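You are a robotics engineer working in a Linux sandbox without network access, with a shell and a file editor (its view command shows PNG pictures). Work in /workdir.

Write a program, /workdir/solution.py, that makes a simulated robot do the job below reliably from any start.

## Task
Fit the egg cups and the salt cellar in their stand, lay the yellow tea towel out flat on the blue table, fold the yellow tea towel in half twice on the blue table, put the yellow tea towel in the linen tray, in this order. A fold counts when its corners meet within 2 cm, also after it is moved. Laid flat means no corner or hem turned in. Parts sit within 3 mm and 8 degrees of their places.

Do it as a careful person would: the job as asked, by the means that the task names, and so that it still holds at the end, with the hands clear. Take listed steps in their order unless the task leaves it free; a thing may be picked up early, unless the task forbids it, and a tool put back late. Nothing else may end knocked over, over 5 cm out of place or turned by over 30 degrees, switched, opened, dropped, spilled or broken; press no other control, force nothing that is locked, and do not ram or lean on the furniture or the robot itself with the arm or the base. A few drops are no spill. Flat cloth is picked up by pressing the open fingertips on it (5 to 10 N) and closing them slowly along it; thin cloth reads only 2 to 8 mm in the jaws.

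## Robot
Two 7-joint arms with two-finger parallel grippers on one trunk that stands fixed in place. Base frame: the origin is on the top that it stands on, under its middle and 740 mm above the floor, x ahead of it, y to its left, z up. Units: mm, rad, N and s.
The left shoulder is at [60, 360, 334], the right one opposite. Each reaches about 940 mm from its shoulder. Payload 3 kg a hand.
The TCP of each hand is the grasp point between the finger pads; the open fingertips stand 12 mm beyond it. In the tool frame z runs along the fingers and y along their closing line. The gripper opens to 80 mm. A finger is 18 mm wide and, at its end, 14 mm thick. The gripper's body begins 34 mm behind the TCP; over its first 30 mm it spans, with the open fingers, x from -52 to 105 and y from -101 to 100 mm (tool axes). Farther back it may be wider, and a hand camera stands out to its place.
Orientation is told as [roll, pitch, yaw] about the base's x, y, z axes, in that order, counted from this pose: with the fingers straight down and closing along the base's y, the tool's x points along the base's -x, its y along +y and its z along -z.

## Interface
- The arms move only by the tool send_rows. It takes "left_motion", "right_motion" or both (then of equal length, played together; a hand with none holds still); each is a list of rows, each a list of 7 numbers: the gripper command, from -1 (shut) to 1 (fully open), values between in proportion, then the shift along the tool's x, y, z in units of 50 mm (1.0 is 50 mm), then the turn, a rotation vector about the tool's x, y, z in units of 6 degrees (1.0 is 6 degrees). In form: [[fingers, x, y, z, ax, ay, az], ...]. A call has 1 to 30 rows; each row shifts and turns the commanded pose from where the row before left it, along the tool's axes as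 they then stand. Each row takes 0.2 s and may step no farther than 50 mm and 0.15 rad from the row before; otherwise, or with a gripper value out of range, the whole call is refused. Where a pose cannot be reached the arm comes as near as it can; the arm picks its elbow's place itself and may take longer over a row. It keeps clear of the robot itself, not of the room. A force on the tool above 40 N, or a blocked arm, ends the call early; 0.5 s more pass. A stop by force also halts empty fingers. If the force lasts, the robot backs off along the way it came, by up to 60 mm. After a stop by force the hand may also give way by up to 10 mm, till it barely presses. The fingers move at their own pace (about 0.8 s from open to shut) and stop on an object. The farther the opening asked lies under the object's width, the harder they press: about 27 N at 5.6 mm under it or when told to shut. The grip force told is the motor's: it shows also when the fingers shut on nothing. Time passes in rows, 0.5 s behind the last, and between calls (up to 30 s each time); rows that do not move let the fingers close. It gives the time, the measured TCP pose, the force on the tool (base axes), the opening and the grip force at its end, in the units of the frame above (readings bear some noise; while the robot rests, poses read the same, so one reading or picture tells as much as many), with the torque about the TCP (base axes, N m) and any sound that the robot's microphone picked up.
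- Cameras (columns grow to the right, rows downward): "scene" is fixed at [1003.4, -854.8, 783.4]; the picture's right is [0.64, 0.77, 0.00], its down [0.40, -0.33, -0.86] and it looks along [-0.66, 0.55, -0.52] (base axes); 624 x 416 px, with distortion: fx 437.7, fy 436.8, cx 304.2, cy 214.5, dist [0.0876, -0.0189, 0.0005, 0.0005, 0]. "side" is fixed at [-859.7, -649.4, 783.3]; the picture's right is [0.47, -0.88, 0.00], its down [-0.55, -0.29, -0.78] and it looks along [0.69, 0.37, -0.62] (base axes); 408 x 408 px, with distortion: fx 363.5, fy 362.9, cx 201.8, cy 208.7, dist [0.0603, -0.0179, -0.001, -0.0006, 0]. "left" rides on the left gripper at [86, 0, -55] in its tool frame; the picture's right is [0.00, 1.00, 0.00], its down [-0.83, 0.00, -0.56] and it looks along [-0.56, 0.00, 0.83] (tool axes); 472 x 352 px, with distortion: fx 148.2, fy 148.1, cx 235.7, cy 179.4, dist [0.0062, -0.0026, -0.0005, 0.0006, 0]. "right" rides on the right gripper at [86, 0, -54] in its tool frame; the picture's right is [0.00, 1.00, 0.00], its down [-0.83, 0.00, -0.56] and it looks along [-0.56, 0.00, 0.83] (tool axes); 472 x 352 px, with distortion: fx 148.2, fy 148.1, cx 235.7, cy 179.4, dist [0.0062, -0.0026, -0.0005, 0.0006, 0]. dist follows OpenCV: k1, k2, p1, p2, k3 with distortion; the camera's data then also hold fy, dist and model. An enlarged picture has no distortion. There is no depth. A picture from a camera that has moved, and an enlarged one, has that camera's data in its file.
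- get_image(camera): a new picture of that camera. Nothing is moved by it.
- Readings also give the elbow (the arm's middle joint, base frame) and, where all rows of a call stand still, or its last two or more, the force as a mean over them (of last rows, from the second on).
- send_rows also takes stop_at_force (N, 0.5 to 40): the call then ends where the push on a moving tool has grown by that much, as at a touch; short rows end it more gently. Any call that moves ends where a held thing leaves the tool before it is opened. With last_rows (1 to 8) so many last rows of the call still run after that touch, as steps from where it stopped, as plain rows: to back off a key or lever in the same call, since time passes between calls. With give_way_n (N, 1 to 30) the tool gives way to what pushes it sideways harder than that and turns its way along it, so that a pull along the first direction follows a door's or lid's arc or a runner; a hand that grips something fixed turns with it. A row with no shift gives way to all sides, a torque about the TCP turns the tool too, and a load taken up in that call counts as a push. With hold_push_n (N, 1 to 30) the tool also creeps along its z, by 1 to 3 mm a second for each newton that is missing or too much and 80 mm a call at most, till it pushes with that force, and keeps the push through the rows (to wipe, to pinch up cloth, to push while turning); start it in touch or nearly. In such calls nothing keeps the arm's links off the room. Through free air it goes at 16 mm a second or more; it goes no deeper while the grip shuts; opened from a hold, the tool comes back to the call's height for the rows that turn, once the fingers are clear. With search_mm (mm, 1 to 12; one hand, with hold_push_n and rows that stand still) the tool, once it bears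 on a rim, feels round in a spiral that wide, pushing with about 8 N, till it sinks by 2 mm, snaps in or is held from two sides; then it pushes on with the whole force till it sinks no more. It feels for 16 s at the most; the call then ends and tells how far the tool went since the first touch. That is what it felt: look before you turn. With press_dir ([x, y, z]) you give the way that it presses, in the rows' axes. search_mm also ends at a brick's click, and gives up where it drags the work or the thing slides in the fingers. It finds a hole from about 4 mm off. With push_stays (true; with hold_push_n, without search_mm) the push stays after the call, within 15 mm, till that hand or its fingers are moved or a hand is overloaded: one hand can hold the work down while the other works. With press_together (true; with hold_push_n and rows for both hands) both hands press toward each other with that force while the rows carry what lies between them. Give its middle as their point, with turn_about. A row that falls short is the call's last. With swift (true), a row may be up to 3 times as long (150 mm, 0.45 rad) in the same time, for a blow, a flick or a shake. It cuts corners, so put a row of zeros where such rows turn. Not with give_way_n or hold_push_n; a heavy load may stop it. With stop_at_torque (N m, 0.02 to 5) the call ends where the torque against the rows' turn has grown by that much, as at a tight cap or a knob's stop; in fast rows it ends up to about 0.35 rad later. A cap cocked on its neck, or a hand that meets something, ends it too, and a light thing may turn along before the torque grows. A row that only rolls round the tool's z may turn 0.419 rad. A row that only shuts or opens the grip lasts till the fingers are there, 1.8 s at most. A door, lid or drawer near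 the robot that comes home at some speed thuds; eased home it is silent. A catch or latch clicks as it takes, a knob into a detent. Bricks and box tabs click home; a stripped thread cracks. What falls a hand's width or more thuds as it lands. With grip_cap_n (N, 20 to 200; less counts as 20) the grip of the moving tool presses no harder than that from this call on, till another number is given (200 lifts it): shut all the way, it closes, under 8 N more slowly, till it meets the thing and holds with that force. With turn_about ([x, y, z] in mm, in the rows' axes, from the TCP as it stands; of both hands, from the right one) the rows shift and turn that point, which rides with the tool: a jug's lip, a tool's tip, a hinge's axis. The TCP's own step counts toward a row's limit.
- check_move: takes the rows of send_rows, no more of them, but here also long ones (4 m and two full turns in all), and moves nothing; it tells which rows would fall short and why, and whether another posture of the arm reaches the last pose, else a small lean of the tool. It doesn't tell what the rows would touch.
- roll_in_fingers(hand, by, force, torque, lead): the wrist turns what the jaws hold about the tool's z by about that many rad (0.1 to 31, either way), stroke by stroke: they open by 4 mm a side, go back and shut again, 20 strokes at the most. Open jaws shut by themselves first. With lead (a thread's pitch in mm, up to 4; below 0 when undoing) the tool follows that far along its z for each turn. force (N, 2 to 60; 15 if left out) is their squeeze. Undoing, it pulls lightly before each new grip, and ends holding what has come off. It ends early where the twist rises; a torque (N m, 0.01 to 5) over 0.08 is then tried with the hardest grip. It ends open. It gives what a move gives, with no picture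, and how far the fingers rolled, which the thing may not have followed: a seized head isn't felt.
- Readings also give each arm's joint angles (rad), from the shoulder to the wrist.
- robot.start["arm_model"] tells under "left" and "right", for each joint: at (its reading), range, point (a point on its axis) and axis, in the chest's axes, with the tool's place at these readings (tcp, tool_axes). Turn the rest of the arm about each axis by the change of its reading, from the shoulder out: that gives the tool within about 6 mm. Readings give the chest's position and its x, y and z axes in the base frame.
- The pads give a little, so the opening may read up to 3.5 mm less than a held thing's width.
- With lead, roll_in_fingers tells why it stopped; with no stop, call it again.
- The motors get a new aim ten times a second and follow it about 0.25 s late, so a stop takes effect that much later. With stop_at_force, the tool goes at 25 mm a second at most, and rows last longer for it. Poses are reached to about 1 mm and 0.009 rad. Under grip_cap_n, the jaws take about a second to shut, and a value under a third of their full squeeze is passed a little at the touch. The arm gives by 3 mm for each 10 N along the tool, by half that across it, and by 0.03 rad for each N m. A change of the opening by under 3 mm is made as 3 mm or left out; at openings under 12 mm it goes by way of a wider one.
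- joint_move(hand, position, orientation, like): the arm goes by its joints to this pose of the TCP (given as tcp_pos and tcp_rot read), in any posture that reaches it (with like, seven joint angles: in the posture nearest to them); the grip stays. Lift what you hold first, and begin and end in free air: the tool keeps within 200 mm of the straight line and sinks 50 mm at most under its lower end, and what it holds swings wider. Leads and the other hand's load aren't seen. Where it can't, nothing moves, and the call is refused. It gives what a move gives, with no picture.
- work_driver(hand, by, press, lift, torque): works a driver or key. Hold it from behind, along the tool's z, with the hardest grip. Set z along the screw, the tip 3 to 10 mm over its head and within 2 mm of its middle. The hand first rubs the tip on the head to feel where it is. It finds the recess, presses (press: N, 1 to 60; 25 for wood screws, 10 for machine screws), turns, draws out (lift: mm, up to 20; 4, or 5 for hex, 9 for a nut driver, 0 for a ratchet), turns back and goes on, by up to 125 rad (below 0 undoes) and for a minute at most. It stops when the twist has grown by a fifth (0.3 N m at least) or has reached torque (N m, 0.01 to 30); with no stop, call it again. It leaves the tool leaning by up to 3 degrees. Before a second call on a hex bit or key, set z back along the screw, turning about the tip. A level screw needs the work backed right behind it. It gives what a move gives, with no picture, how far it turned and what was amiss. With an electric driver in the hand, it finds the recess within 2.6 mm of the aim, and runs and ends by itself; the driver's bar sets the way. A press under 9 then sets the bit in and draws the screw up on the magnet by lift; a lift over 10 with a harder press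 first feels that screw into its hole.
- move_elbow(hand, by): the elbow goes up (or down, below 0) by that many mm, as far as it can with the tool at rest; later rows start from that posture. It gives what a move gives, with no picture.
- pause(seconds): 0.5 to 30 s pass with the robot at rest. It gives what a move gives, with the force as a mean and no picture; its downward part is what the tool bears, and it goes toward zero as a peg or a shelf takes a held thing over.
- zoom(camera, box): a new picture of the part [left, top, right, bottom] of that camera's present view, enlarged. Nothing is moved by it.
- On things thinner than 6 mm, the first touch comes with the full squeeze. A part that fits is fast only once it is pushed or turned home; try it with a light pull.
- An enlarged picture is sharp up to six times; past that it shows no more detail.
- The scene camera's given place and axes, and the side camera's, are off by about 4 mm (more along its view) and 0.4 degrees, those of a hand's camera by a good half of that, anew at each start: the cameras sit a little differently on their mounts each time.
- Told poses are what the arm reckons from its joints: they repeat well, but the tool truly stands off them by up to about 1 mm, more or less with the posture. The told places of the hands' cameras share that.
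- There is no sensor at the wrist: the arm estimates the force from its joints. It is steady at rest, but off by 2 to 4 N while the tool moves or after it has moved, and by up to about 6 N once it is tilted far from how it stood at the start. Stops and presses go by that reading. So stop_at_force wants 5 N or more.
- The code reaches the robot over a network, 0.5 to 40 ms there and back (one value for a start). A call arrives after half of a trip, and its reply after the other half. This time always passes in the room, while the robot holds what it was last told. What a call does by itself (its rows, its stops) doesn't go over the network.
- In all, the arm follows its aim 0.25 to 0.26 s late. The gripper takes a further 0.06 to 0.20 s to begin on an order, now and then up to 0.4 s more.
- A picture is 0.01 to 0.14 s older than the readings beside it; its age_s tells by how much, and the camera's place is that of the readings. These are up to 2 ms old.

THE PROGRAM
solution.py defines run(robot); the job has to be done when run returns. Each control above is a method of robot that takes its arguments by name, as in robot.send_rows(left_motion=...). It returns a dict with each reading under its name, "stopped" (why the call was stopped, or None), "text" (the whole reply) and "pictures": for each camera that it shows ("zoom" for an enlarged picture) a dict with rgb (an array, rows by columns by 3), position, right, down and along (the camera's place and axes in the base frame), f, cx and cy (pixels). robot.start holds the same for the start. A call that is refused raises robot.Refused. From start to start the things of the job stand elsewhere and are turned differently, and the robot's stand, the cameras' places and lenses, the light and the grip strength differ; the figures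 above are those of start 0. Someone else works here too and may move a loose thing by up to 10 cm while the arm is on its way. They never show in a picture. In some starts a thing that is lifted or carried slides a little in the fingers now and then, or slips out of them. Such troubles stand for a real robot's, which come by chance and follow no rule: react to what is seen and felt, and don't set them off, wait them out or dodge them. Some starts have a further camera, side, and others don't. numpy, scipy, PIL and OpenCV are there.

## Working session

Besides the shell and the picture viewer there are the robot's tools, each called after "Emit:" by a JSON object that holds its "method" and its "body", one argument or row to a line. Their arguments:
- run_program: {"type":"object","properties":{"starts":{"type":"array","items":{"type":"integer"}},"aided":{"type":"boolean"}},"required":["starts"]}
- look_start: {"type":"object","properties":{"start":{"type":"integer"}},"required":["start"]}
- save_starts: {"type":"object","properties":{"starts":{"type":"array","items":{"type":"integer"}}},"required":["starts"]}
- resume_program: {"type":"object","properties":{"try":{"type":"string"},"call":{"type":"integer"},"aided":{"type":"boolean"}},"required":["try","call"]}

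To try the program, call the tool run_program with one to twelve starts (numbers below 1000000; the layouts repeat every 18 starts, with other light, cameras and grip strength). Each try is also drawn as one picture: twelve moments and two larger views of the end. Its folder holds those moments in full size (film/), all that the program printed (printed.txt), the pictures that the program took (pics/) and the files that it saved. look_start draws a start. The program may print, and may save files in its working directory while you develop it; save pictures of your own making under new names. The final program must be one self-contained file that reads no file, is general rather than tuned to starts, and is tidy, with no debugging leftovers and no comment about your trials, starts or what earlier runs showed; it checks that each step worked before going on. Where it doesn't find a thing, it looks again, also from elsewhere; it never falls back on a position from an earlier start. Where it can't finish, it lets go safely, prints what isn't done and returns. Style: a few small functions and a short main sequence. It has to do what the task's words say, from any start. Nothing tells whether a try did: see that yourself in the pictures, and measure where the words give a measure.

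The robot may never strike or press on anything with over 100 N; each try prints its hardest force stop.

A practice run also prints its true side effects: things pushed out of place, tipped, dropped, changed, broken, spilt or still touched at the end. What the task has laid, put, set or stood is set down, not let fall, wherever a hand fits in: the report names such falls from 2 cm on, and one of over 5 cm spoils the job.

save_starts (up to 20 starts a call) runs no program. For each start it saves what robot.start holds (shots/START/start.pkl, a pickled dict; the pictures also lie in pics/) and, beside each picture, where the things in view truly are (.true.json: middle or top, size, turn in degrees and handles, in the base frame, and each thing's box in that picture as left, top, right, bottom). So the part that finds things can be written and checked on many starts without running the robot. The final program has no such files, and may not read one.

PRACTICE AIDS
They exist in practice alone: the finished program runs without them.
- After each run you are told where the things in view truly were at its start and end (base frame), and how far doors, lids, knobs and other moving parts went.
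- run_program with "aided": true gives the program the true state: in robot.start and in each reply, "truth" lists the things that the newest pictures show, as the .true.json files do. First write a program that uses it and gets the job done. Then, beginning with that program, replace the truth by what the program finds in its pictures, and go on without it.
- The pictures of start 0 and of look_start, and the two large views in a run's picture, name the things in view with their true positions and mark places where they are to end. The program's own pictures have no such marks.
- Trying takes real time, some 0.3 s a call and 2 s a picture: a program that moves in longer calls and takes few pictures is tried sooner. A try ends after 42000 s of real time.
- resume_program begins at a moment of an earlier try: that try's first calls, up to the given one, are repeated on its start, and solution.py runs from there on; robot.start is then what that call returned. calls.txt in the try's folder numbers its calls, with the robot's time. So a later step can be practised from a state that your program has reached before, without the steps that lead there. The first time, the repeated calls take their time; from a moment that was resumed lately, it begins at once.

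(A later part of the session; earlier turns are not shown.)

```bash
cd /workdir/dev; cat parts/f2_towel.py
```

```text
# ---------------------------------------------------------------- seeing the towel

TOWEL = np.array([350.0, 505.0])
FRONT, MIDDLE = TABLE_HALF[0], 100.0


class Patch:
    """The points of the table's frame that the towel covers. Corners go: near left, far left, far right, near right."""

    def __init__(self, grid, mask, colour):
        self.points = grid[mask]
        self.area = mask.sum() * (grid[1, 0, 0] - grid[0, 0, 0]) ** 2
        if self.area < 1500:
            raise Trouble("the towel is not to be seen")
        self.edge = grid[mask & ~ndimage.binary_erosion(mask)]
        self.tips = np.array([self.farthest(way) for way in QUARTERS])
        self.turn = angle_of(across(self.tips[2:].sum(0) - self.tips[:2].sum(0)))
        self.corners = np.array([self.corner(tip, way) for tip, way in zip(self.tips, QUARTERS)])
        self.near, self.far = self.corners[[0, 3]].mean(0), self.corners[[1, 2]].mean(0)
        slope = np.dot(np.dstack(np.gradient(ndimage.gaussian_filter(colour[..., 1], 1)))[mask], [1, 1j])
        self.weave = slope ** 4 / np.maximum(abs(slope), 1e-6) ** 2

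    def farthest(self, way, foot=None):
        """The end that lies farthest along a way; given an arm's foot, within that arm's reach."""
        beyond = 0.0 if foot is None else np.maximum(0, abs(length(self.edge - foot) - 470) - 280)
        return self.edge[np.argmax(self.edge @ unit(way) - 3 * beyond)]

    def corner(self, tip, way):
        """Where the two edges beside a tip would meet."""
        local = turned(self.edge - tip, -self.turn) * way
        beside = (local > -20) & (abs(local[:, ::-1] + 55) < 30)
        return tip + turned(way * (local * beside).sum(0) / np.maximum(beside.sum(0), 1), self.turn)

    def inward(self, tip):
        return unit(self.points[length(self.points - tip) < 50].mean(0) - tip)

    def runs_along(self, point, way):
        """How well the checks round a point run along that way."""
        return (self.weave[length(self.points - point) < 50].sum() * np.exp(-4j * angle_of(way))).real

    def misfit(self, size):
        """How far the corners lie from those of such a rectangle."""
        corners, ideal = self.corners - self.corners.mean(0), QUARTERS * size / 2
        turn = np.arctan2((across(ideal) * corners).sum(), (ideal * corners).sum())
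        return length(turned(ideal, turn) - corners).max()

    def is_flat(self, slack):
        whole = length(self.tips - self.corners).max() < 10 + 2 * slack and self.area > 0.96 * TOWEL.prod()
        return whole and self.misfit(TOWEL) < 8 + slack


def towel_on_table(rig, table, hands=HANDS):
    """The towel, as those hands see it from where they are."""
    views = []
    for h in hands:
        y = table.of(rig.aim[h])[1]
        field = [(x, y + SIDE[h] * dy) for x in (-110, 400) for dy in (-215 if len(hands) > 1 else -290, 150)]
        views.append(look(rig, h, lifted(table.at(field))))
        views[-1].position[:2] -= turned(rig.camera_error[h], rig.aim[h][3])
    grid = lattice((-160, -330), (FRONT - 1, 560), 2.0)
    colour, seen = top_view(views, lifted(table.at(grid), 3.0))
    free = seen & (inside(grid, *table.tray, TRAY_HALF) < -5) & (inside(table.at(grid), *table.stand, STAND.half) < -8)
    yellow = (free & (colour[..., 1] > 0.6) & (colour[..., 2] > 0.25)).astype(np.uint8)
    cloth = (free & (colour[..., 1] > 0.25)).astype(np.uint8) & cv2.dilate(yellow, disc(14))
    return Patch(grid, main_part(cv2.morphologyEx(cloth, cv2.MORPH_OPEN, disc(1)), yellow), colour)


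def check_cameras(rig, table):
    """Finds how far off the hands' cameras see the towel under them, from two looks with a quarter turn between."""
    first = dict(rig.aim)
    windows = {h: lifted(lattice(p[:2] - 60, p[:2] + 60, 1.0), 3.0) for h, p in first.items()}

    def checks():
        return {h: look(rig, h, w[::20, ::20].reshape(-1, 3)).sample(w)[0][..., 1].copy() for h, w in windows.items()}

    before = checks()
    rig.go({h: [table.pose(h, table.of(p), p[2], p[3] - table.angle + np.pi / 2)] for h, p in first.items()})
    for h, after in checks().items():
        match = cv2.matchTemplate(after, before[h][14:-14, 14:-14], cv2.TM_CCOEFF_NORMED)
        weights = np.maximum(0, match - match.max() + 0.02)
        shift = turned(np.array(ndimage.center_of_mass(weights)) - 14, -first[h][3])
        if match.max() > 0.7:
            rig.camera_error[h] = -(shift + across(shift)) / 2
    rig.go({h: [p] for h, p in first.items()})


def survey(rig, table, hands=HANDS, middle=MIDDLE):
    """Looks down on the towel from over its two ends."""
    lift(rig, table, hands, 130)
    goals = {h: table.pose(h, (190, middle + 215 * SIDE[h]), 300, -SIDE[h] * np.pi / 2) for h in hands}
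    for h in hands:
        if length(rig.aim[h][:2] - goals[h][:2]) > 450:
            hover(rig, table, h, table.of(goals[h]), 300, -SIDE[h] * np.pi / 2)
    rig.go({h: [goal] for h, goal in goals.items()})
    rig.raise_elbows(hands)
    for h in hands:
        straighten(rig, table, h)
    return towel_on_table(rig, table, hands)


def towel_in_heap(rig, table):
    """The towel as the right hand sees it beside the table."""
    grid = lattice((-400, -1300), (420, -450), 3.0)
    colour, seen = look(rig, "right").sample(lifted(table.at(grid), 6.0))
    colour = colour - np.median(colour[seen], axis=0) * [0, 1, 1]
    yellow = (seen & (colour[..., 1] > 0.05) & (colour[..., 2] > 0.2)).astype(np.uint8)
    yellow = cv2.morphologyEx(yellow, cv2.MORPH_OPEN, disc(1))
    return Patch(grid, main_part(cv2.morphologyEx(yellow, cv2.MORPH_CLOSE, disc(6)), yellow), colour)


# ---------------------------------------------------------------- handling the towel

def pinch(rig, table, spots, opening, layers=1, force=5.0, roll=0.0, sweep=0.0, wary=False):
    """Presses the open fingertips on the cloth, closes them slowly and lifts it a little. Tells whether that worked.

    Each hand has a spot: its point, and the way along which it closes. With roll, the finger that this way
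    points from is the lower one; with sweep, the other one does that much more of the closing.
    """
    poses, drift = {}, {}
    for h, (point, way) in spots.items():
        yaw = wrap(angle_of(way) + np.pi / 2, rig.aim[h][3] - table.angle, np.pi)
        poses[h] = table.pose(h, point, 15, yaw)
        poses[h][2] = tip_drop(poses[h]) + 2.5 + 1.2 * layers
        poses[h][4:] += roll * way @ table.axes
        drift[h] = lifted(sweep / 2 * way @ table.axes)
        rig.opening[h] = opening
    rig.go({h: [shifted(p, dz=85)] for h, p in poses.items()})
    rig.raise_elbows(poses)
    if wary:
        rig.move({h: [p] for h, p in poses.items()}, stop_at_force=10.0)
    else:
        rig.go({h: [shifted(p, dz=25)] for h, p in poses.items()}, step=20.0)
        rig.move({h: [p] for h, p in poses.items()}, step=6.0)
    for _ in range(3):
        widths = [opening] * 4 + [*np.linspace(opening, 12, int(opening / 4) - 2), 0, 0] if opening > 16 else [0]
        if not rig.jaws(dict.fromkeys(poses, widths), drift, hold_push_n=force):
            break
        opening = min(rig.width(h) for h in poses)
    rig.rise(poses, 40)
    return all(rig.holds(h) for h in poses)


def pinch_tip(rig, table, hand, patch, tip, depth=22.0, opening=50.0):
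    """Takes a pointed end of the towel between the fingers."""
    inward = patch.inward(tip)
    point = tip + depth * inward
    rig.opening[hand] = opening
    rig.go({hand: [table.pose(hand, point, 130, table.facing(hand, point, angle_of(inward)))]})
    return pinch(rig, table, {hand: (point, across(inward))}, opening)


def take_tip(rig, table, hand, way, depth, opening, patch=None, middle=MIDDLE):
    """Takes the end of the towel that lies farthest along a way, a little deeper after each miss."""
    for attempt in range(4):
        patch = patch if patch and not attempt else survey(rig, table, [hand], middle)
        if pinch_tip(rig, table, hand, patch, patch.farthest(way, table.of(SHOULDER[hand])), depth + 4 * attempt, opening):
            return
        let_go(rig, table, [hand])
    raise Trouble("a corner of the towel cannot be picked up")


def hold(rig, table):
    """The middle, the span and the turn of the line between the hands."""
    left, right = table.of(rig.aim["left"]), table.of(rig.aim["right"])
    return (left + right) / 2, length(left - right), wrap(angle_of(left - right) - np.pi / 2)


def check_hold(rig, hands=HANDS):
    if not all(rig.holds(h) for h in hands):
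        raise Trouble("the towel slipped out of the fingers")


def stretch(rig, table, most):
    """Draws the hands apart till the towel is taut. Tells their span."""
    centre, span, turn = hold(rig, table)
    z = rig.aim["left"][2]
    rig.move({h: [p] for h, p in table.pair(centre, span + 10, z, turn).items()}, step=3.0)
    rig.move({h: [p] for h, p in table.pair(centre, most, z, turn).items()}, step=10.0, stop_at_force=6.0)
    check_hold(rig)
    return hold(rig, table)[1]


def lay(rig, table, span, profile, y=MIDDLE, step=32.0):
    """Takes the hands, side by side, through a list of x and z."""
    follow(rig, [table.pair(np.array([x, y]), span, z) for x, z in profile], step)
    check_hold(rig)


def let_go(rig, table, hands=HANDS, opening=40.0, away=(0.0, 0.0)):
    """Lowers the hands that hold the towel, opens them, draws them away and lifts them."""
    held = [h for h in hands if rig.holds(h) and rig.aim[h][2] > 46]
    if held:
        rig.go({h: [np.r_[p[:3], rig.aim[h][3], p[4:]]] for h in held
                for p in [table.pose(h, table.of(rig.aim[h]), 45, rig.aim[h][3] - table.angle)]}, step=30.0)
    rig.grip(hands, opening)
    if any(away):
        rig.shift(hands, *np.array(away) @ table.axes, 15, step=24.0)
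    lift(rig, table, hands, 130)


# ---------------------------------------------------------------- laying the towel out

def fetch_towel(rig, table):
    """Takes the towel from its heap, by the end that is nearest to the blue table, and draws it onto that."""
    hand = "right"
    foot = table.of(SHOULDER[hand])
    for attempt in range(6):
        spot = np.array([20.0 - 60 * (attempt % 3), -830.0])
        if not hover(rig, table, hand, spot, 330, angle_of(spot - foot)):
            continue
        heap = towel_in_heap(rig, table)
        from_middle = heap.edge - heap.points.mean(0)
        awkward = np.maximum(0, abs(length(heap.edge - foot) - 450) - 220)
        tip = heap.edge[np.argmax(length(from_middle) + 0.6 * from_middle @ unit((1.0, 1.0)) - 3 * awkward)]
        inward = heap.inward(tip)
        point = tip + (24 + 8 * attempt) * inward
        radial = angle_of(point - foot)
        yaw = radial + np.clip(wrap(angle_of(inward) - radial, 0, np.pi), -0.6, 0.6)
        rig.go({hand: [table.pose(hand, point, 170, yaw)]})
        if pinch(rig, table, {hand: (point, across(heading(yaw)))}, 56.0, layers=2, wary=True) and carry_over(rig, table):
            return let_go(rig, table, [hand], 80.0, (-45.0, 0.0))
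        rig.grip([hand], 56.0)
        lift(rig, table, [hand], 200)
    raise Trouble("the towel cannot be picked up")


def carry_over(rig, table):
    """Lifts the towel clear of everything, and draws it over the front edge. Tells whether it came off its heap."""
    hand = "right"
    out, radius = heading(bearing(hand, rig.aim[hand])), length(rig.aim[hand][:2] - SHOULDER[hand][:2])
    lift(rig, table, [hand], 200)
    rig.go({hand: [pose(SHOULDER[hand][:2] + out * r, z, rig.aim[hand][3], out * lean)
                   for r, z, lean in ((max(340, radius - 60), 480, 0.1), (400, 740, 0.5))]})
    if not rig.holds(hand):
        return False
    rig.raise_elbows([hand])
    swing(rig, hand, table.pose(hand, (FRONT + 45, -70), 700, 1.2, True), 440, 750)
    rig.go({hand: [table.pose(hand, xy, z, 1.2, z > 100) for xy, z in
                   (((FRONT + 55, 120), 450), ((FRONT + 50, 150), 330), ((60, 50), 300), ((25, 40), 130))]}, step=42.0)
    check_hold(rig, [hand])
    return True


def hold_corners(rig, table, patch, way):
    """Gets two corners into the hands and tells their span: the lowest point of the hanging towel is always a corner."""
    for attempt in range(4):
        rig.go({"right": [table.pose("right", (230, -260), 330, np.pi / 2, True)]})
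        take_tip(rig, table, "left", way, 22.0, 50.0, patch, 0.0)
        lift(rig, table, ["left"], 150)
        rig.go({"left": [table.pose("left", xy, z, -1.0, True) for xy, z in (((200, 60), 480), ((230, -40), 670))]})
        rig.raise_elbows(["left"])
        rig.go({"left": [table.pose("left", xy, z, -1.0, True) for xy, z in (((235, -50), 610), ((130, 350), 340))]}, 40.0)
        check_hold(rig, ["left"])
        take_tip(rig, table, "right", (0.25, -1.0), 22.0, 50.0)
        lift(rig, table, ["right"], 120)
        follow(rig, [table.pair(np.array([190.0, MIDDLE]), 380, 340)])
        rig.raise_elbows()
        span = stretch(rig, table, 585)
        if span > 455:
            return span
        lay(rig, table, span - 20, [(90, 300), (300, 110)])
        let_go(rig, table)
        patch, way = survey(rig, table), (-1.0, 0.5 - attempt % 2)
    raise Trouble("two corners of the towel cannot be got")


def drop_end(rig, table, hand):
    rig.shift([hand], *np.array([-10.0, -25.0 * SIDE[hand]]) @ table.axes, -25)
    let_go(rig, table, [hand])


def hold_long_edge(rig, table, span):
    """Lays the towel down as it hangs from its diagonal, and takes the upper of its two flaps by the long edge."""
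    lay(rig, table, span - 12, [(80, 310), (90, 265), (210, 170), (325, 75)])
    rig.raise_elbows()
    drop_end(rig, table, "left")
    patch = survey(rig, table, ["left"], 40.0)
    ways = {h: (-0.9, 0.45 * SIDE[h]) for h in HANDS}
    tips = {h: patch.farthest(ways[h]) for h in HANDS}
    ends = {"left": patch.farthest((0.3, 1.0)), "right": table.of(rig.aim["right"])}
    overlap = (tips["left"] + tips["right"]) / 2 + [150, 0]
    if max(HANDS, key=lambda h: patch.runs_along(overlap, ends[h] - tips[h])) == "left":
        take_tip(rig, table, "left", ways["left"], 33.0, 44.0, patch, 40.0)
    else:
        take_tip(rig, table, "left", (0.3, 1.0), 22.0, 50.0, patch)
        drop_end(rig, table, "right")
        take_tip(rig, table, "right", ways["right"], 33.0, 44.0)
    check_hold(rig)


def lay_out(rig, table, inward):
    """Lets the towel hang from the long edge between the hands, and lays it down by drawing it along."""
    lift(rig, table, HANDS, 90)
    follow(rig, [table.pair(np.array([200.0, MIDDLE]), min(hold(rig, table)[1], 430), 390)])
    rig.raise_elbows()
    span = stretch(rig, table, 496) - 14
    if span < 420:
        raise Trouble("the hands do not hold the long edge of the towel")
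    if inward:
        lay(rig, table, span, [(FRONT + 50, 390), (FRONT + 50, 190), (FRONT - 15, 165), (85, 60), (40, 30), (25, 22)])
    else:
        lay(rig, table, span, [(0, 390), (-20, 355), (35, 318), (310, 50), (340, 22)])
    smooth_out(rig, table, np.array([-1.0 if inward else 1.0, 0.0]))


def smooth_out(rig, table, way):
    """Lets go of the corners and rubs their hems outward."""
    way = way @ table.axes
    rig.move({h: [np.r_[rig.aim[h][:2], tip_drop(rig.aim[h]) + 3, rig.aim[h][3:]]] for h in HANDS}, step=3.0)
    rig.grip(HANDS, 30.0)
    rig.move({h: [shifted(p, *way * by) for by in (0, 0, 0, 0, -14, 18)] for h, p in rig.aim.items()}, step=7.0, hold_push_n=4.0)
    rig.aim.update({h: rig.measured(h) for h in HANDS})
    rig.rise(HANDS, 30)


def pinch_corners(rig, table, patch, far):
    """Takes the two near or the two far corners."""
    for attempt in range(4):
        ends = dict(zip(HANDS, patch.tips[[1, 2] if far else [0, 3]]))
        along = unit(ends["right"] - ends["left"])
        inward = across(along) * (-1 if far else 1)
        spots = {h: (ends[h] + SIDE[h] * along * (13 + 4 * attempt) + inward * 21, inward) for h in HANDS}
        rig.go({h: [table.pose(h, spots[h][0], 130, angle_of(along * SIDE[h]))] for h in HANDS})
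        if pinch(rig, table, spots, 50.0 + 2 * attempt, roll=0.025):
            return
        let_go(rig, table)
        patch = survey(rig, table)
    raise Trouble("the corners of the towel cannot be picked up")


def flatten(rig, table, patch, way):
    """Lays the towel out flat, however it lies on the table."""
    span = hold_corners(rig, table, patch, way)
    if span > 520:
        hold_long_edge(rig, table, span)
    lay_out(rig, table, True)
    for slack in (0.0, 2.0, 4.0):
        patch = survey(rig, table)
        if patch.is_flat(slack):
            return patch
        if patch.area < 0.85 * TOWEL.prod() or slack == 4:
            break
        pinch_corners(rig, table, patch, True)
        lay_out(rig, table, False)
        pinch_corners(rig, table, survey(rig, table), False)
        lay_out(rig, table, True)
    raise Trouble("the towel does not lie flat")


# ---------------------------------------------------------------- folding the towel and putting it away

FOLD_MIDDLE = 28.0
CLOSING = [70, 60, 50, 40, 30, 20, 12, 0, 0]


def pinch_middle(rig, table, patch):
    """Takes the flat towel by the line that halves it, with the left hand near and the right one far."""
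    for attempt in range(3):
        way = unit(patch.far - patch.near)
        near, far = patch.near + way * (14 + 3 * attempt), patch.far - way * (14 + 3 * attempt)
        follow(rig, [table.pair((near + far) / 2, length(far - near), 200, turn) for turn in (0.4, 0.8, 1.2, 1.57)])
        if pinch(rig, table, {"left": (near, across(way)), "right": (far, across(way))}, 58.0 - 6 * (attempt % 2)):
            return
        let_go(rig, table)
        patch = survey(rig, table)
        if patch.misfit(TOWEL) > 14:
            break
    raise Trouble("the towel cannot be picked up by its middle")


def lay_hanging(rig, table, drop, end):
    """Lifts the towel, which hangs that far, out beyond the front edge and draws it in over that, to that point."""
    centre, span, turn = hold(rig, table)
    follow(rig, [table.pair(centre, span + 2, z, turn) for z in (drop / 2, drop + 45)])
    rig.raise_elbows()
    (x, y), out = end, np.array([FRONT + 55, end[1]])
    follow(rig, [table.pair(centre + (out - centre) * k * k, span + 2, drop + 45, turn * (1 - k))
                 for k in np.linspace(0, 1, 7)[1:]], 40.0)
    rig.raise_elbows()
    check_hold(rig)
    lay(rig, table, span + 2, [(out[0], drop * 0.53), (FRONT - 10, drop * 0.43), (x + 70, 55), (x + 20, 30), (x, 22)], y, 28.0)
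    rig.grip(HANDS, 22.0)
    rig.shift(HANDS, *np.array([-36.0, 0.0]) @ table.axes, 14, step=10.0)


def fold_once(rig, table, patch):
    """Folds the flat towel. The fold ends as its near edge, and its open edge stands a little over the table's."""
    pinch_middle(rig, table, patch)
    lay_hanging(rig, table, TOWEL[1] / 2, (FRONT - 205, FOLD_MIDDLE))
    patch = survey(rig, table, middle=FOLD_MIDDLE + 10)
    if patch.misfit(np.array([222.0, TOWEL[0]])) > 10:
        raise Trouble("the first fold is not true")
    return patch


def edge_pose(table, x, y, z, opening):
    """A pose of the right hand from beyond the front edge, with the tip of its lower finger at that point."""
    xy = table.at((FRONT + x, y))
    p = pose(xy, z, wrist_yaw("right", xy, np.pi / 2 + table.angle), -0.8 * table.axes[0])
    return shifted(p, *axes_of(p) @ [0.0, opening / 2, -12.0])


def grip_edge(rig, table, y):
    """Takes both layers of the edge that stands over, by their faces."""
    hand = "right"
    joints, costs = present_space(rig, table, hand).best_postures(edge_pose(table, 30, y, 90, 80)[None, None])
    if not np.isfinite(costs[0]) or not travel(rig, table, hand, joints[0]):
        raise Trouble("the right arm cannot get to the table's edge")
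    rig.opening[hand] = 80.0
    rig.go({hand: [edge_pose(table, 62, y, 15, 80)]})
    rig.go({hand: [edge_pose(table, x, y, -38, 80) for x in (50, 10)]}, step=15.0)
    rig.go({hand: [edge_pose(table, 10, y, 5, 80)]}, step=6.0)
    rig.jaws({hand: CLOSING}, {hand: axes_of(rig.aim[hand])[:, 1] / 2})
    check_hold(rig, [hand])


def fold_again(rig, table, patch):
    """Folds the doubled towel. A pinch would miss its lower layer, so a ridge is first raised in both from the edge."""
    way, y = unit(patch.far - patch.near), patch.far[1]
    near = patch.near + 13 * way
    grip_edge(rig, table, y)
    rig.go({"left": [table.pose("left", near, 200, 0.0)]})
    if not pinch(rig, table, {"left": (near, across(way))}, 58.0, layers=2):
        raise Trouble("the fold cannot be picked up")
    held = rig.aim["left"]
    rig.go({"right": [edge_pose(table, x, y, 37, 0) for x in (2, -25)],
            "left": [pitched(held[:2] + x * table.axes[0], held[2] - 3, held[3], 0.08) for x in (-7, -35)]}, step=12.0)
    rig.grip(["right"], 24.0)
    rig.shift(["right"], *50 * table.axes[0], 8, step=15.0)
    near = table.of(rig.aim["left"])
    way = unit((FRONT - 25, y) - near)
    ridge = table.pair(near + 111 * way, 222, 26, angle_of(way) + np.pi / 2)["right"]
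    rig.opening["right"] = 80.0
    rig.go({"right": [edge_pose(table, 30, y, 90, 0), shifted(ridge, *20 * table.axes[0], 54)]})
    rig.go({"right": [ridge]}, step=20.0)
    rig.jaws({"right": CLOSING})
    rig.shift(["right"], dz=25)
    check_hold(rig)
    lay_hanging(rig, table, TOWEL[0] / 2, (FRONT - 165, MIDDLE))
    patch = survey(rig, table)
    if patch.misfit(TOWEL / 2) > 10:
        raise Trouble("the second fold is not true")
    return patch


def pinch_fold(rig, table, patch):
    """Takes the folded towel by the ends of its fold, which is its near edge; the upper finger keeps the top layer taut."""
    along = unit(patch.corners[3] - patch.corners[0])
    inward = across(along)
    spots = {}
    for h, corner, inset in zip(HANDS, patch.corners[[0, 3]], (26, -14)):
        point = corner + along * inset
        beside = patch.edge[abs((patch.edge - point) @ along) < 10]
        spots[h] = (point + inward * (((beside - point) @ inward).min() + 13), inward)
    rig.go({h: [table.pose(h, spots[h][0], 130, angle_of(along * SIDE[h]))] for h in HANDS})
    return pinch(rig, table, spots, 42.0, layers=4, roll=0.09, sweep=-1.5)


def load_tray(rig, table, patch):
    """Brings the tray up behind the folded towel and draws that in over the rim."""
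    along = unit(patch.corners[0] - patch.corners[3])
    beside = np.r_[patch.near + across(along) * (TRAY_HALF[1] + 38), angle_of(along)]
    slide_tray(rig, table, (165.0, 455.0, 0.4), (110.0, 445.0, np.pi / 2), (70.0, 410.0, np.pi / 2), beside)
    for _ in range(3):
        patch = survey(rig, table)
        if patch.misfit(TOWEL / 2) > 12:
            raise Trouble("the towel is no longer folded true")
        if pinch_fold(rig, table, patch):
            break
        let_go(rig, table, opening=24.0)
    check_hold(rig)
    centre, angle = table.tray
    span = hold(rig, table)[1] + 2
    follow(rig, [table.pair(centre + turned((-6.0, inward), angle), span, z, angle - np.pi / 2)
                 for inward, z in ((-140, 85), (-80, 95), (20, 70), (60, 45), (78, 28))], 20.0)
    check_hold(rig)
    rig.grip(HANDS, 22.0)
    rig.rise(HANDS, 100)


def towel_in_tray(rig, table):
    """The points in and round the tray where the towel's yellow shows."""
    rest(rig, table, "right")
    view = see_tray(rig, table)
    grid = table.tray[0] + turned(lattice(-TRAY_HALF - 60, TRAY_HALF + 60, 2.0), table.tray[1])
    colour, seen = top_view([view], lifted(table.at(grid), 14.0))
    yellow = cv2.morphologyEx((seen & (colour[..., 1] > 0.6) & (colour[..., 2] > 0.5)).astype(np.uint8), cv2.MORPH_OPEN, disc(2))
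    return grid[yellow > 0]


def check_tray(rig, table):
    depths = inside(towel_in_tray(rig, table), *table.tray, TRAY_HALF)
    if (depths > 0).sum() < 1500 or (depths < 4).sum() > 60:
        raise Trouble("the towel does not lie within the tray")


def empty_tray(rig, table):
    """Draws the towel out of the tray, if it is there, and leaves it on the table."""
    for _ in range(3):
        points = towel_in_tray(rig, table)
        points = points[inside(points, *table.tray, TRAY_HALF) > 35]
        if len(points) < 100:
            return
        point = nearest(points, points.mean(0))
        rig.go({"left": [table.pose("left", point, 170, -np.pi / 2)]})
        if pinch(rig, table, {"left": (point, np.array([1.0, 0.0]))}, 50.0, layers=6, wary=True):
            rig.go({"left": [table.pose("left", xy, z, -np.pi / 2, True) for xy, z in ((point, 480), ((290, -60), 480), ((290, -60), 130))]})
        let_go(rig, table, ["left"])
```

```bash
cd /workdir/dev; cat build.sh; echo ----; cat cupdev.py; echo ----; cat clothdev.py; echo ----; cat e30.py; echo ----; cat e32.py; echo ---; cat m1.py; echo ---; cat mock.py; echo; cat rp.sh lg.sh mon.sh; cat tv.py; cat cv.py
```

```text
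#!/bin/bash
cd /workdir/dev; cat parts/*.py devlib.py "$@" > ../solution.py; python3 -m py_compile ../solution.py; date
----
def truth_of(kind): return np.array([t['centre'] for t in Dev.truth['banded egg cup' if kind is CUP else 'blue salt cellar']])
def true_stand(): t=Dev.truth['egg cup stand'][0]; return np.array(t['centre'][:2]),np.radians(t['yaw'])
def perr(kind,xy): P=truth_of(kind)[:,:2]; return (nearest(P,xy)-xy)
def F1(a): return str(np.round(np.asarray(a,float),1).tolist()).replace(' ','')
def w_sp(st,rig,T,*a):
    rep('survey #%d t%d'%(Dev.n,rig.state['t']),st.whole,'stand',S(st.stand[0]-true_stand()[0]),'seated',len(st.seated),'loose',*['%s%d'%('c' if p.kind is CUP else 's',length(perr(p.kind,p.xy))) for p in st.loose])
watch('survey_parts',w_sp)
watch('look_closely',lambda r,rig,h,p,reach: log('close',F1(perr(p.kind,r)),F1(r-p.xy)))
watch('take_part',lambda r,rig,p,re: log('took',re.hand,'cost',int(re.cost),'w',rig.width(re.hand)))
watch('round_edge',lambda r,v,g,reach,z,rad,*a: log('edge',rad,F1(r-g),'true',F1(nearest(holes_of(true_stand(),CUP if rad>15 else SALT),r)-r if z==STAND_TOP else perr(CUP if rad>15 else SALT,r))))
watch('refit_stand',lambda r,rig,h,st: log('refit',F1(st.stand[0]-true_stand()[0]),F1(np.degrees(wrap(st.stand[1]-true_stand()[1],0,np.pi/2)))))
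def w_seat(r,rig,st,kind,re):
    P=truth_of(kind); k=np.argmin(length(P[:,:2]-re.low[:2])); rep('seat #%d'%Dev.n,re.hand[0],'p%.1f'%length(re.low[4:]),len(st.seated),'off %.0f z%d'%(length(holes_of(true_stand(),kind)-P[k,:2]).min(),P[k,2]))
watch('seat_part',w_seat)
watch('set_down',lambda r,rig,h,kind,low: rep('set_down #%d'%Dev.n,h[0],S(Dev.table.of(low))))
watch('ease_stand',lambda r,rig,T,st: log("eased",T.eased))
watch('move_part'); watch('choose_reaches',lambda r,*a: log('options',[(t.hand[0],round(length(t.low[4:]),1),int(t.cost),int(p.cost),d) for t,p,d in r[:8]]))
watch('travel',lambda r,*a: r or log('NO WAY'))
def print(*a): rep('P#%d'%Dev.n,*a)
----
def true_tray(T):
    t=Dev.truth['linen tray inside'][0]; return np.r_[T.of(t['top']),wrap(np.radians(t['yaw'])-T.angle+np.pi/2,T.tray[1] if T.tray else 0,np.pi)]
def sizes(p): c=p.corners; return S([length(c[i]-c[i-1]) for i in range(4)])
def w_survey(p,rig,T,hands=HANDS,*a,**k):
    c=tc()
    if len(hands)==2: tell('sv','A%.2f'%(p.area/TOWEL.prod()),sizes(p),'mis%d'%p.misfit(TOWEL) if p.area>.8*TOWEL.prod() else '','tip%d'%length(p.tips-p.corners).max(),'err',S([length(c[:,:2]-x).min() for x in p.corners]))
watch('survey',w_survey)
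watch('pinch',lambda r,rig,T,spots,*a,**k: rep('pinch',Dev.tag,*[h[0]+str(rig.width(h)) for h in spots]))
watch('stretch',lambda r,*a: rep('span',int(r)))
watch('pinch_tip',lambda r,rig,T,h,p,tip,*a: log('tip',S(tip),'err',int(length(tc()[:,:2]-tip).min())))
watch('see_tray',lambda r,rig,T: log('tray',S(np.r_[T.tray]*[1,1,57.3]),'err',F1((np.r_[T.tray]-true_tray(T))*[1,1,57.3])))
watch('slide_tray',lambda r,rig,T,*a: rep('tray #%d'%Dev.n,S(true_tray(T)*[1,1,57.3])))
watch('check_cameras',lambda r,rig,T: rep('cam',*[F1(rig.camera_error[h]) for h in HANDS]))
def w_pm(rig,T,p):
    c=tc()[:,:2]; m=[(c[i]+c[i-1])/2 for i in range(4)]; rep('mid err',F1(nearest(np.array(m),p.near)-p.near),F1(nearest(np.array(m),p.far)-p.far)); return _pm(rig,T,p)
_pm=pinch_middle; pinch_middle=w_pm
def close_ups(rig,T,tag):
    old=Dev.tag; Dev.tag=tag; c=tc()
    m=c.mean(0)[:2]; h=min(HANDS,key=lambda h: length(T.of(rig.aim[h])-m))
    if rig.aim[h][2]>200: look(rig,h,square(T.at(m),50,8))
    Dev.tag=old
_fo=fold_once
def fold_once(rig,T,p):
    try: return _fo(rig,T,p)
    finally: rep('FOLD1',gaps()); log(S(tc()))
_fa=fold_again
def fold_again(rig,T,p):
    try: return _fa(rig,T,p)
    finally: rep('FOLD2',gaps(),S(tc()-tc().mean(0))); close_ups(rig,T,'corner')
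def w_lh(rig,T,drop,end):
    if drop<200: snap(rig,'ruck',(260,28),0,220)
    return _lh(rig,T,drop,end)
_lh=lay_hanging; lay_hanging=w_lh
watch('load_tray',lambda r,rig,T,p: (snap(rig,'loaded',T.tray[0],0,220),tell('LOADED',gaps())))
for n in 'fetch_towel hold_corners hold_long_edge lay_out pinch_corners pinch_middle pinch_fold lay_hanging grip_edge fold_once fold_again drop_towel'.split(): watch(n)
watch('flatten',lambda r,rig,*a: snap(rig,'flat'))
_ft=find_table
def find_table(rig): Dev.table=_ft(rig); return Dev.table
----
ROUNDS=2
watch('towel_in_tray',lambda r,rig,T: rep('intray',len(r),int((inside(r,*T.tray,TRAY_HALF)<4).sum()) if len(r) else 0))
watch('empty_tray'); watch('check_tray',lambda r,rig,T: (close_ups(rig,T,'corner'),rep('CHECK',gaps())))
_run=run
@guarded
def run(robot):
    _run(robot); rig=Rig(robot); snap(rig,'end',Dev.table.tray[0],0,220); tell('END',gaps(),'t',int(Dev.time))
_dc=Rig.call
def dc(self,name,**k):
    r=_dc(self,name,**k); Dev.time=r.get('t',getattr(Dev,'time',0)); return r
Rig.call=dc
----
def press(rig, hands, depth=2.3):
    def lag(h): return rig.measured(h)[2] - rig.aim[h][2]
    free = {h: min(lag(h), 1.0) for h in hands}
    for _ in range(12):
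        steps = {h: np.clip(depth - lag(h) + free[h], 0, 1.5) for h in hands}
        if max(steps.values()) < 0.4: return
        rig.move({h: [shifted(rig.aim[h], dz=-step)] for h, step in steps.items()})
def show(rig,T,tag):
    Dev.tag=tag; p=survey(rig,T); c=tc(); rep(tag,S([c[np.argmin(length(c[:,:2]-x)),2] for x in p.corners]),S(length(p.tips-p.corners))); return p
def stroke(rig,T,p,far,a,b,gap,depth=None,back=False):
    ks=dict(zip(HANDS,[1,2] if far else [0,3])); P={}; W={}
    for h,k in ks.items():
        way=turned(unit(QUARTERS[k]),p.turn); pt=p.corners[k]-a*way
        P[h]=T.pose(h,pt,15,wrap(angle_of(way),rig.aim[h][3]-T.angle,np.pi)); P[h][2]=tip_drop(P[h])+gap; W[h]=way@T.axes; rig.opening[h]=0.
    rig.go({h:[shifted(q,dz=90)] for h,q in P.items()}); rig.go({h:[shifted(q,dz=12)] for h,q in P.items()},step=20.); rig.move({h:[q] for h,q in P.items()},step=3.)
    if depth: press(rig,HANDS,depth)
    why=rig.move({h:[shifted(rig.aim[h],*(W[h]*(a+b)))] for h in HANDS},step=5.)
    rig.rise(HANDS,30)
@guarded
def run(robot):
    rig,T=resumed(robot)
    p=show(rig,T,'start')
    stroke(rig,T,p,True,50,12,4.5); p=show(rig,T,'wipe')
    stroke(rig,T,p,True,42,5,4,1.2); p=show(rig,T,'rub')
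    stroke(rig,T,p,True,12,-12,5,2.5); p=show(rig,T,'dab')
    stroke(rig,T,p,False,70,12,4.5); p=show(rig,T,'wipen')
    stroke(rig,T,p,False,60,5,5,1.2); p=show(rig,T,'rubn')
    stroke(rig,T,p,False,30,5,5,1.2); p=show(rig,T,'rubn2')
---
def see_tray(rig,T): hover(rig,T,'left',np.maximum(T.tray[0],(120,0)),350,-np.pi/2)
def P(c,s):
    g=lattice((-160,-330),(374,560),2.); return Patch(g,inside(g,np.array(c),0,np.array(s)/2)>0,np.zeros(g.shape[:2]+(3,)))
@guarded
def run(robot):
    global towel_on_table
    rig=Rig(robot); T=find_table(rig); T.stand=true_stand(); home=np.r_[T.tray]; rep(S(home*[1,1,57.3])); rest(rig,T,'left')
    slide_tray(rig,T,TRAY_ASIDE); towel_on_table=lambda *a: P((190,100),(350,505)); p=survey(rig,T)
    if VAR:
        rest(rig,T,'left'); fetch_towel(rig,T); survey(rig,T); hold_long_edge(rig,T,hold_corners(rig,T,p,(1,.25))); lay_out(rig,T,True); survey(rig,T)
        pinch_corners(rig,T,p,True); lay_out(rig,T,False); pinch_corners(rig,T,survey(rig,T),False); lay_out(rig,T,True); survey(rig,T)
    check_cameras(rig,T)
    towel_on_table=lambda *a: P((263,28),(222,350)); p=fold_once(rig,T,p)
    towel_on_table=lambda *a: P((283,100),(175,252)); p=fold_again(rig,T,p)
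    load_tray(rig,T,p); empty_tray(rig,T); slide_tray(rig,T,(160.,280.,home[2]),home); rest(rig,T,'left')
---
import sys,os,shutil,pickle,numpy as np,cv2
sys.path.insert(0,'/workdir/dev'); import util
from scipy.spatial.transform import Rotation as R
i=int(sys.argv[1]); d='/tmp/mock_start%d'%i; shutil.rmtree(d,ignore_errors=True); os.makedirs(d); os.chdir(d)
G={}; exec(compile(open('/workdir/solution.py').read(),'solution.py','exec'),G)
class Robot:
    class Refused(Exception): pass
    def __init__(s):
        s.start=util.load(i%18); s.truth=s.start['truth']=util.truth(i%18); s.st={k:v for k,v in s.start.items() if k not in('pictures','arm_model')}; s.st['text']=''; s.st['stopped']=None
        t=[x for x in s.truth if x['name']=='blue table'][0]; s.T=G['Table'](t['top'][:2],G['wrap'](np.radians(t['yaw'])+np.pi/2)); s.worst=0
    def ax(s,h): return R.from_euler('xyz',s.st[h+'_tcp_rot']).as_matrix()@G['DOWN']
    def put(s,h,p,A):
        s.st[h+'_tcp_pos']=list(p); s.st[h+'_tcp_rot']=list(R.from_matrix(A@G['DOWN']).as_euler('xyz'))
        lean=G['unit'](A[:2,2])*np.arctan2(np.hypot(*A[:2,2]),-A[2,2]); tw=G['axes_of'](G['pose']((0,0),0,0,lean)).T@A; P=np.r_[p,np.arctan2(tw[0,1],tw[0,0]),lean]
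        Q=G['postures'](h,P,np.linspace(-3.6,2.05,400)); Q=Q[((Q>G['JOINT_LOW'])&(Q<G['JOINT_HIGH'])).all(1)]
        if not len(Q): print('UNREACHABLE',G['Dev'].n,G['Dev'].tag,h,s.T.of(p).round(),P[2:].round(2)); return
        q=Q[np.argmin(((Q-s.st[h+'_joint angles'])**2).sum(1)+.02*Q[:,2]**2)]; s.st[h+'_joint angles']=list(q); s.st[h+'_elbow']=list(G['arm_balls'](h,q)[5:7,:3].mean(0))
    def send_rows(s,**k):
        n=0
        for j in range(30):
            for h in G['HANDS']:
                rows=k.get(h+'_motion',[]); assert len(rows)<=30; n=max(n,len(rows))
                if j<len(rows):
                    r=rows[j]; A=s.ax(h); assert np.linalg.norm(r[1:4])<=1.0001 and np.linalg.norm(r[4:])*np.radians(6)<=.1501 and abs(r[0])<=1,r
                    s.put(h,s.st[h+'_tcp_pos']+A@r[1:4]*50,A@R.from_rotvec(np.array(r[4:])*np.radians(6)).as_matrix()); s.st[h+'_width']=max(2.5,(r[0]+1)*40); s.st[h+'_grip_force']=25.*(r[0]==-1)
            if j<n:
                g=G['gap'](*[G['arm_balls'](h,s.st[h+'_joint angles']) for h in G['HANDS']]); m=min(G['gap'](G['arm_balls'](h,s.st[h+'_joint angles']),G['MAST_BALLS']) for h in G['HANDS'])
                if min(g,m)<10 and j%3==0: print('CLOSE',G['Dev'].n,G['Dev'].tag,int(g),int(m))
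        s.st['t']=round(s.st['t']+.2*n+.5,1); return dict(s.st)
    def joint_move(s,hand,position,orientation,like=None):
        s.st[hand+"_joint angles"]=like
        s.put(hand,np.array(position),R.from_euler("xyz",orientation).as_matrix()@G["DOWN"]); s.st[hand+"_joint angles"]=like; return dict(s.st)
    def move_elbow(s,**k): return dict(s.st)
    pause=move_elbow
    def check_move(s,**k): return {'text':'ok'}
    def zoom(s,camera,box): return {'pictures':{'zoom':s.get_image(camera)['pictures'][camera]},'truth':s.truth}
    def get_image(s,camera):
        p=dict(s.start['pictures'][camera])
        if camera in G['HANDS']:
            A=s.ax(camera); p['position']=s.st[camera+'_tcp_pos']+A@G['CAMERA_PLACE']; p['right'],p['down'],p['along']=G['CAMERA_AXES']@A.T
            x,y=np.meshgrid((np.arange(472)-p['cx'])/p['f'],(np.arange(352)-p['cy'])/p['f']); ray=x[...,None]*p['right']+y[...,None]*p['down']+p['along']
            X=s.T.of(p['position']-ray*p['position'][2]/np.minimum(ray[...,2:],-1e-3)); im=np.zeros((352,472,3),np.uint8); im[:]=(130,150,170); im[X[...,1]<-640]=(220,170,120)
            im[(abs(X-[190,100])<[175,252]).all(-1)|(abs(X-[0,-800])<[70,100]).all(-1)]=(230,200,70); p['rgb']=im
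        return {'pictures':{camera:p},'truth':s.truth}
r=Robot(); G['run'](r); print('t',r.st['t']); os.system('tail -%s rep.txt; grep -A25 Traceback log.txt'%(sys.argv[2] if len(sys.argv)>2 else 5))

#!/bin/bash
# rp.sh run exclude-regex : compact reports
for s in $(ls -d /workdir/runs/$1_start* | sort -V); do echo "== ${s##*start}: $(grep -vE "${2:-^ZZZ}" $s/rep.txt | sed -E "s/Looking again, because //; s/Beginning again with the towel, because //; s/pinch pinch_/p_/; s/pinch fetch_towel/p_fetch/; s/'g', //g; s/ True stand/ /" | cut -c1-${3:-150} | tr '\n' ';')"; done
#!/bin/bash
# lg.sh rundir from-line-regex : short log
grep -v '^  ' /workdir/runs/$1/log.txt | sed -E 's/ q\[[^]]*\] e\[[^]]*\]//g; s/send_rows/rows/; s/\.0([] ,])/\1/g; s/ -0([] ,])/ 0\1/g' | awk "/$2/{f=1} f" | cut -c1-${3:-250}
#!/bin/bash
# mon.sh cols height files... : montage, or a blank picture
rm -f /workdir/dev/v.png; c=$1; h=$2; shift 2; F=$(ls "$@" 2>/dev/null); [ -n "$F" ] && python3 /workdir/dev/cat.py /workdir/dev/v.png $c $h $F
# tv.py run:start:from-to ... -> rectified top views of the surveys
exec(open('/workdir/dev/ld.py').read()); import re,util
ims=[]; step=float(sys.argv[2])
for a in sys.argv[3:]:
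    r,s,rg=a.split(':'); R='/workdir/runs/%s_start%s/'%(r,s); ranges=[[int(x) for x in (q+'-'+q).split('-')[:2]] for q in rg.split(',')]; L=[(int(m[1]),m[2]) for m in re.finditer(r'^#(\d+) (s\d+_\S*_[lr])$',open(R+'log.txt').read(),re.M)]
    T=tab({t['name']:[t] for t in util.truth(int(s)%18)}); groups=[]
    for n,f in L:
        if groups and groups[-1][-1][0]==n-1: groups[-1].append((n,f))
        else: groups.append([(n,f)])
    for G in groups:
        if not any(lo<=n<=hi for lo,hi in ranges for n,_ in G) or 'tray' in G[0][1] and 'load' not in G[0][1]: continue
        g=lattice((-60,-230),(400,430),step); tot=0; W=1e-12
        for n,f in G:
            V,st,tr=loadv(R+f+'.png'); P=lifted(T.at(g)); c,seen=V.sample(P); w=(seen*unit(V.position-P)[...,2]**30)[...,None]; tot=tot+w*rgb_of(c); W=W+w
        im=(tot/W).astype(np.uint8).copy(); C=np.array(tr['yellow tea towel'][0]['own_corners'])
        for j,p in enumerate(T.of(C)):
            q=tuple(((p-[-60,-230])/step)[::-1].astype(int).tolist()); cv2.circle(im,q,1,(255,0,0),-1); cv2.putText(im,'%d'%j,(q[0]+3,q[1]),0,.35,(255,0,0),1)
        cv2.putText(im,'%s #%d'%(s,G[-1][0]),(2,12),0,.45,(255,255,255),1); ims.append(im)
tile(ims,int(sys.argv[1])); print(len(ims))
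from ld import *
# cv.py cols run:start:regex ... : close views of the true corners in hand pictures
import re,util
ims=[]
for a in sys.argv[2:]:
    r,s,lo,hi=a.split(':')
    for f in sorted(glob.glob(f'/workdir/runs/{r}_start{s}/s*_[lr].png'),key=lambda f:int(re.findall(r'/s(\d+)_',f)[-1])):
        n=int(re.findall(r'/s(\d+)_',f)[-1])
        if not int(lo)<=n<=int(hi): continue
        v,st,tr=loadv(f)
        if 'yellow tea towel' not in tr: continue
        T=tab({t['name']:[t] for t in util.truth(int(s)%18)}); C=np.array(tr['yellow tea towel'][0]['own_corners']); c=T.of(C)
        if tr['yellow tea towel'][0]['lies_open']<.85: continue
        for k in np.argsort(c[:,0]):
            if (c[k,1]>c[:,1].mean())!=(f[-5]=='l'): continue
            g=lattice(c[k]+unit(c.mean(0)-c[k])*35-60,c[k]+unit(c.mean(0)-c[k])*35+60,.85); col,seen=v.sample(lifted(T.at(g),3.)); im=np.ascontiguousarray(rgb_of(col)); cv2.circle(im,tuple(((c[k]-g[0,0])/.85)[::-1].astype(int).tolist()),2,(255,0,0),-1)
            cv2.putText(im,f'{s}:{n} z{C[k,2]:.0f}',(2,12),0,.4,(0,0,0)); ims.append(im)
print(len(ims)); tile(ims,int(sys.argv[1]))
```

```bash
cd /workdir; ls; ls runs | tail -30; grep -rh "out of reach" runs/046*/ --include=*.txt | head -5; ls runs/046_start143 | head -30
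```

```text
__pycache__
dev
pics
runs
shots
solution.py
start0
031_start115
032_start115
033_start115
034_start115
035_start2
035_start7
036_start115
037_start115
038_start115
039_start115
040_start115
041_start115
042_start115
043_start115
044_start115
045_start113
046_start126
046_start127
046_start128
046_start129
046_start130
046_start131
046_start137
046_start139
046_start140
046_start141
046_start142
046_start143
047_start115
048_start130
calls.txt
film
film.png
log.txt
pics
printed.txt
rep.txt
s01_survey_parts_r.pkl
s01_survey_parts_r.png
s02_survey_parts_r.pkl
s02_survey_parts_r.png
s03_look_closely_r.pkl
s03_look_closely_r.png
s04_refit_stand_r.pkl
s04_refit_stand_r.png
s05_seat_part_r.pkl
s05_seat_part_r.png
s06_seat_part_r.pkl
s06_seat_part_r.png
s07_refit_stand_r.pkl
s07_refit_stand_r.png
s08_look_closely_r.pkl
s08_look_closely_r.png
s09_look_closely_r.pkl
s09_look_closely_r.png
s10_survey_parts_r.pkl
s10_survey_parts_r.png
s11_survey_parts_r.pkl
s11_survey_parts_r.png
s12_look_closely_r.pkl
```

```bash
cd /workdir/dev; cat devlib.py; cd ../runs; grep -rl "out of reach" . | head; tail -5 046_start143/calls.txt | cut -c1-300
```

```text
# ======================= development only
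import os, time, builtins, traceback, pickle
np.set_printoptions(precision=1, suppress=True, linewidth=200, formatter={'float': lambda v: '%.1f' % v, 'int': lambda v: '%d' % v})
def log(*a):
    with open('log.txt', 'a') as f: builtins.print(*a, file=f)
def rep(*a):
    log('REP',*a)
    with open('rep.txt','a') as f: builtins.print(*a,file=f)
def S(a): return str(np.round(np.asarray(a,float)).astype(int).tolist()).replace(' ','')
try: START = int(os.getcwd().split('start')[-1])
except Exception: START = 0
VAR = START // 18
class Dev:
    truth = {}; n = 0; t0 = time.time(); k = 0; tag = ''; table = None; cams = {}
def note_truth(r):
    for name in {t['name'] for t in r.get('truth') or []}:
        Dev.truth[name] = [t for t in r['truth'] if t['name'] == name]
_call = Rig.call
def dev_call(self, name, **k):
    t = time.time(); r = _call(self, name, **k); note_truth(r); Dev.n += 1
    if name == 'check_move':
        if 'short' in r['text']: log('#%d' % Dev.n, 'check', r['text'][:260].replace('\n', ' | '))
    elif name in ('zoom','get_image'):
        p=next(iter(r['pictures'].values())) if name=='get_image' else r['pictures']['zoom']; Dev.k+=1; f='s%02d_%s_%s'%(Dev.k,Dev.tag,k['camera'][0])
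        cv2.imwrite(f+'.png',np.ascontiguousarray(p['rgb'][:,:,::-1])); log('#%d'%Dev.n,f)
        pickle.dump(({a:b for a,b in p.items() if a!='rgb'},{a:b for a,b in self.state.items() if a not in('pictures','truth')},dict(Dev.truth)),open(f+'.pkl','wb'))
    elif 'left_tcp_pos' in r:
        hs = [h for h in HANDS if h + '_motion' in k or k.get('hand') == h] or list(HANDS); T=Dev.table
        def P(h):
            m=self.measured(h); return np.r_[T.of(m),m[2],np.degrees(m[3]-T.angle),np.degrees(m[4:]@T.axes.T)] if T else np.r_[m[:3],np.degrees(m[3:])]
        log('#%d' % Dev.n, name[:9], 't', r['t'], *['%s %s F%s w%s/%s q%s e%s' % (h[0], P(h), S(r[h + '_wrist_force']), r[h + '_width'], r[h + '_grip_force'], str([round(v, 2) for v in r[h + '_joint angles']]).replace(' ', ''), S(r[h + '_elbow'])) for h in hs],
            (r['stopped'] or '')[:90], *[(a, r[a]) for a in r if 'short' in a or 'sound' in a or 'heard' in a])
        if r['stopped'] and 'its limit' in r['stopped']: rep('!%s #%d'%(r['stopped'].split(' at ')[1][:5],Dev.n),Dev.tag)
    return r
Rig.call = dev_call
def snap(rig, tag, xy=(190,100), z=0, r=380, cam='scene'):
    old=Dev.tag; Dev.tag=tag
    if cam not in Dev.cams: Dev.cams[cam] = rig.robot.start['pictures'].get(cam) or rig.call('get_image', camera=cam)['pictures'][cam]
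    p = Dev.cams[cam]; d = np.r_[Dev.table.at(xy),z] - p['position']; z = d @ p['along']; u = p['f'] * (d @ p['right']) / z + p['cx']; v = p['f'] * (d @ p['down']) / z + p['cy']; w = p['f'] * r / z
    H, W = p['rgb'].shape[:2]; w=min(w,W/2); u=np.clip(u,w,W-w); v=np.clip(v,w*H/W,H-w*H/W)
    rig.call('zoom', camera=cam, box=[float(u - w), float(v - w * H / W), float(u + w), float(v + w * H / W)]); Dev.tag=old
def guarded(f):
    def run(robot):
        note_truth(robot.start)
        try: f(robot)
        except Exception as e:
            log(traceback.format_exc()); rep('EXC #%d'%Dev.n, repr(e)[:150], [x.name for x in traceback.extract_tb(e.__traceback__)][2:])
        log('REAL', int(time.time() - Dev.t0))
    return run
def true_table():
    t=Dev.truth['blue table'][0]; Dev.table=Table(t['top'][:2],wrap(np.radians(t['yaw'])+np.pi/2)); return Dev.table
def tw(): return Dev.truth['yellow tea towel'][0]
def tc(): c=np.array(tw()['own_corners']); return np.c_[Dev.table.of(c),c[:,2]]
def tell(tag,*more):
    if 'yellow tea towel' not in Dev.truth: return rep(tag,*more)
    c=tc(); rep(tag,'#%d'%Dev.n,tw()['lies_open'],'top',int(tw()['top_z']),S([length(c[i]-c[i-1]) for i in range(4)]),*more); log('corners',S(c))
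def gaps(): c=tc(); return S([length(c[i]-c[j]) for i,j in((0,3),(1,2),(0,1),(2,3),(0,2),(1,3))])
def watch(name,after=None):
    f=globals()[name]
    def g(*a,**k):
        old=Dev.tag; Dev.tag=name if name not in('survey','towel_on_table','pinch','stretch') else old; log('>>',name)
        try: r=f(*a,**k)
        finally: Dev.tag=old
        if after: after(r,*a,**k)
        return r
    globals()[name]=g
./017_start48/s02_flat_r.pkl
./017_start48/s06_f1_r.pkl
./017_start48/s01_flat_l.pkl
./017_start48/s05_f1_l.pkl
./029_start116/s43__l.pkl
./029_start116/s44__r.pkl
./016_start2/s04_diag_l.pkl
./016_start2/s06_flat0_l.pkl
./016_start2/s07_flat0_r.pkl
./016_start2/s08_again_r.pkl
379 619.7 s zoom
380 620.7 s send_rows
381 621.4 s send_rows
382 622.2 s send_rows
383 622.2 s zoom
```

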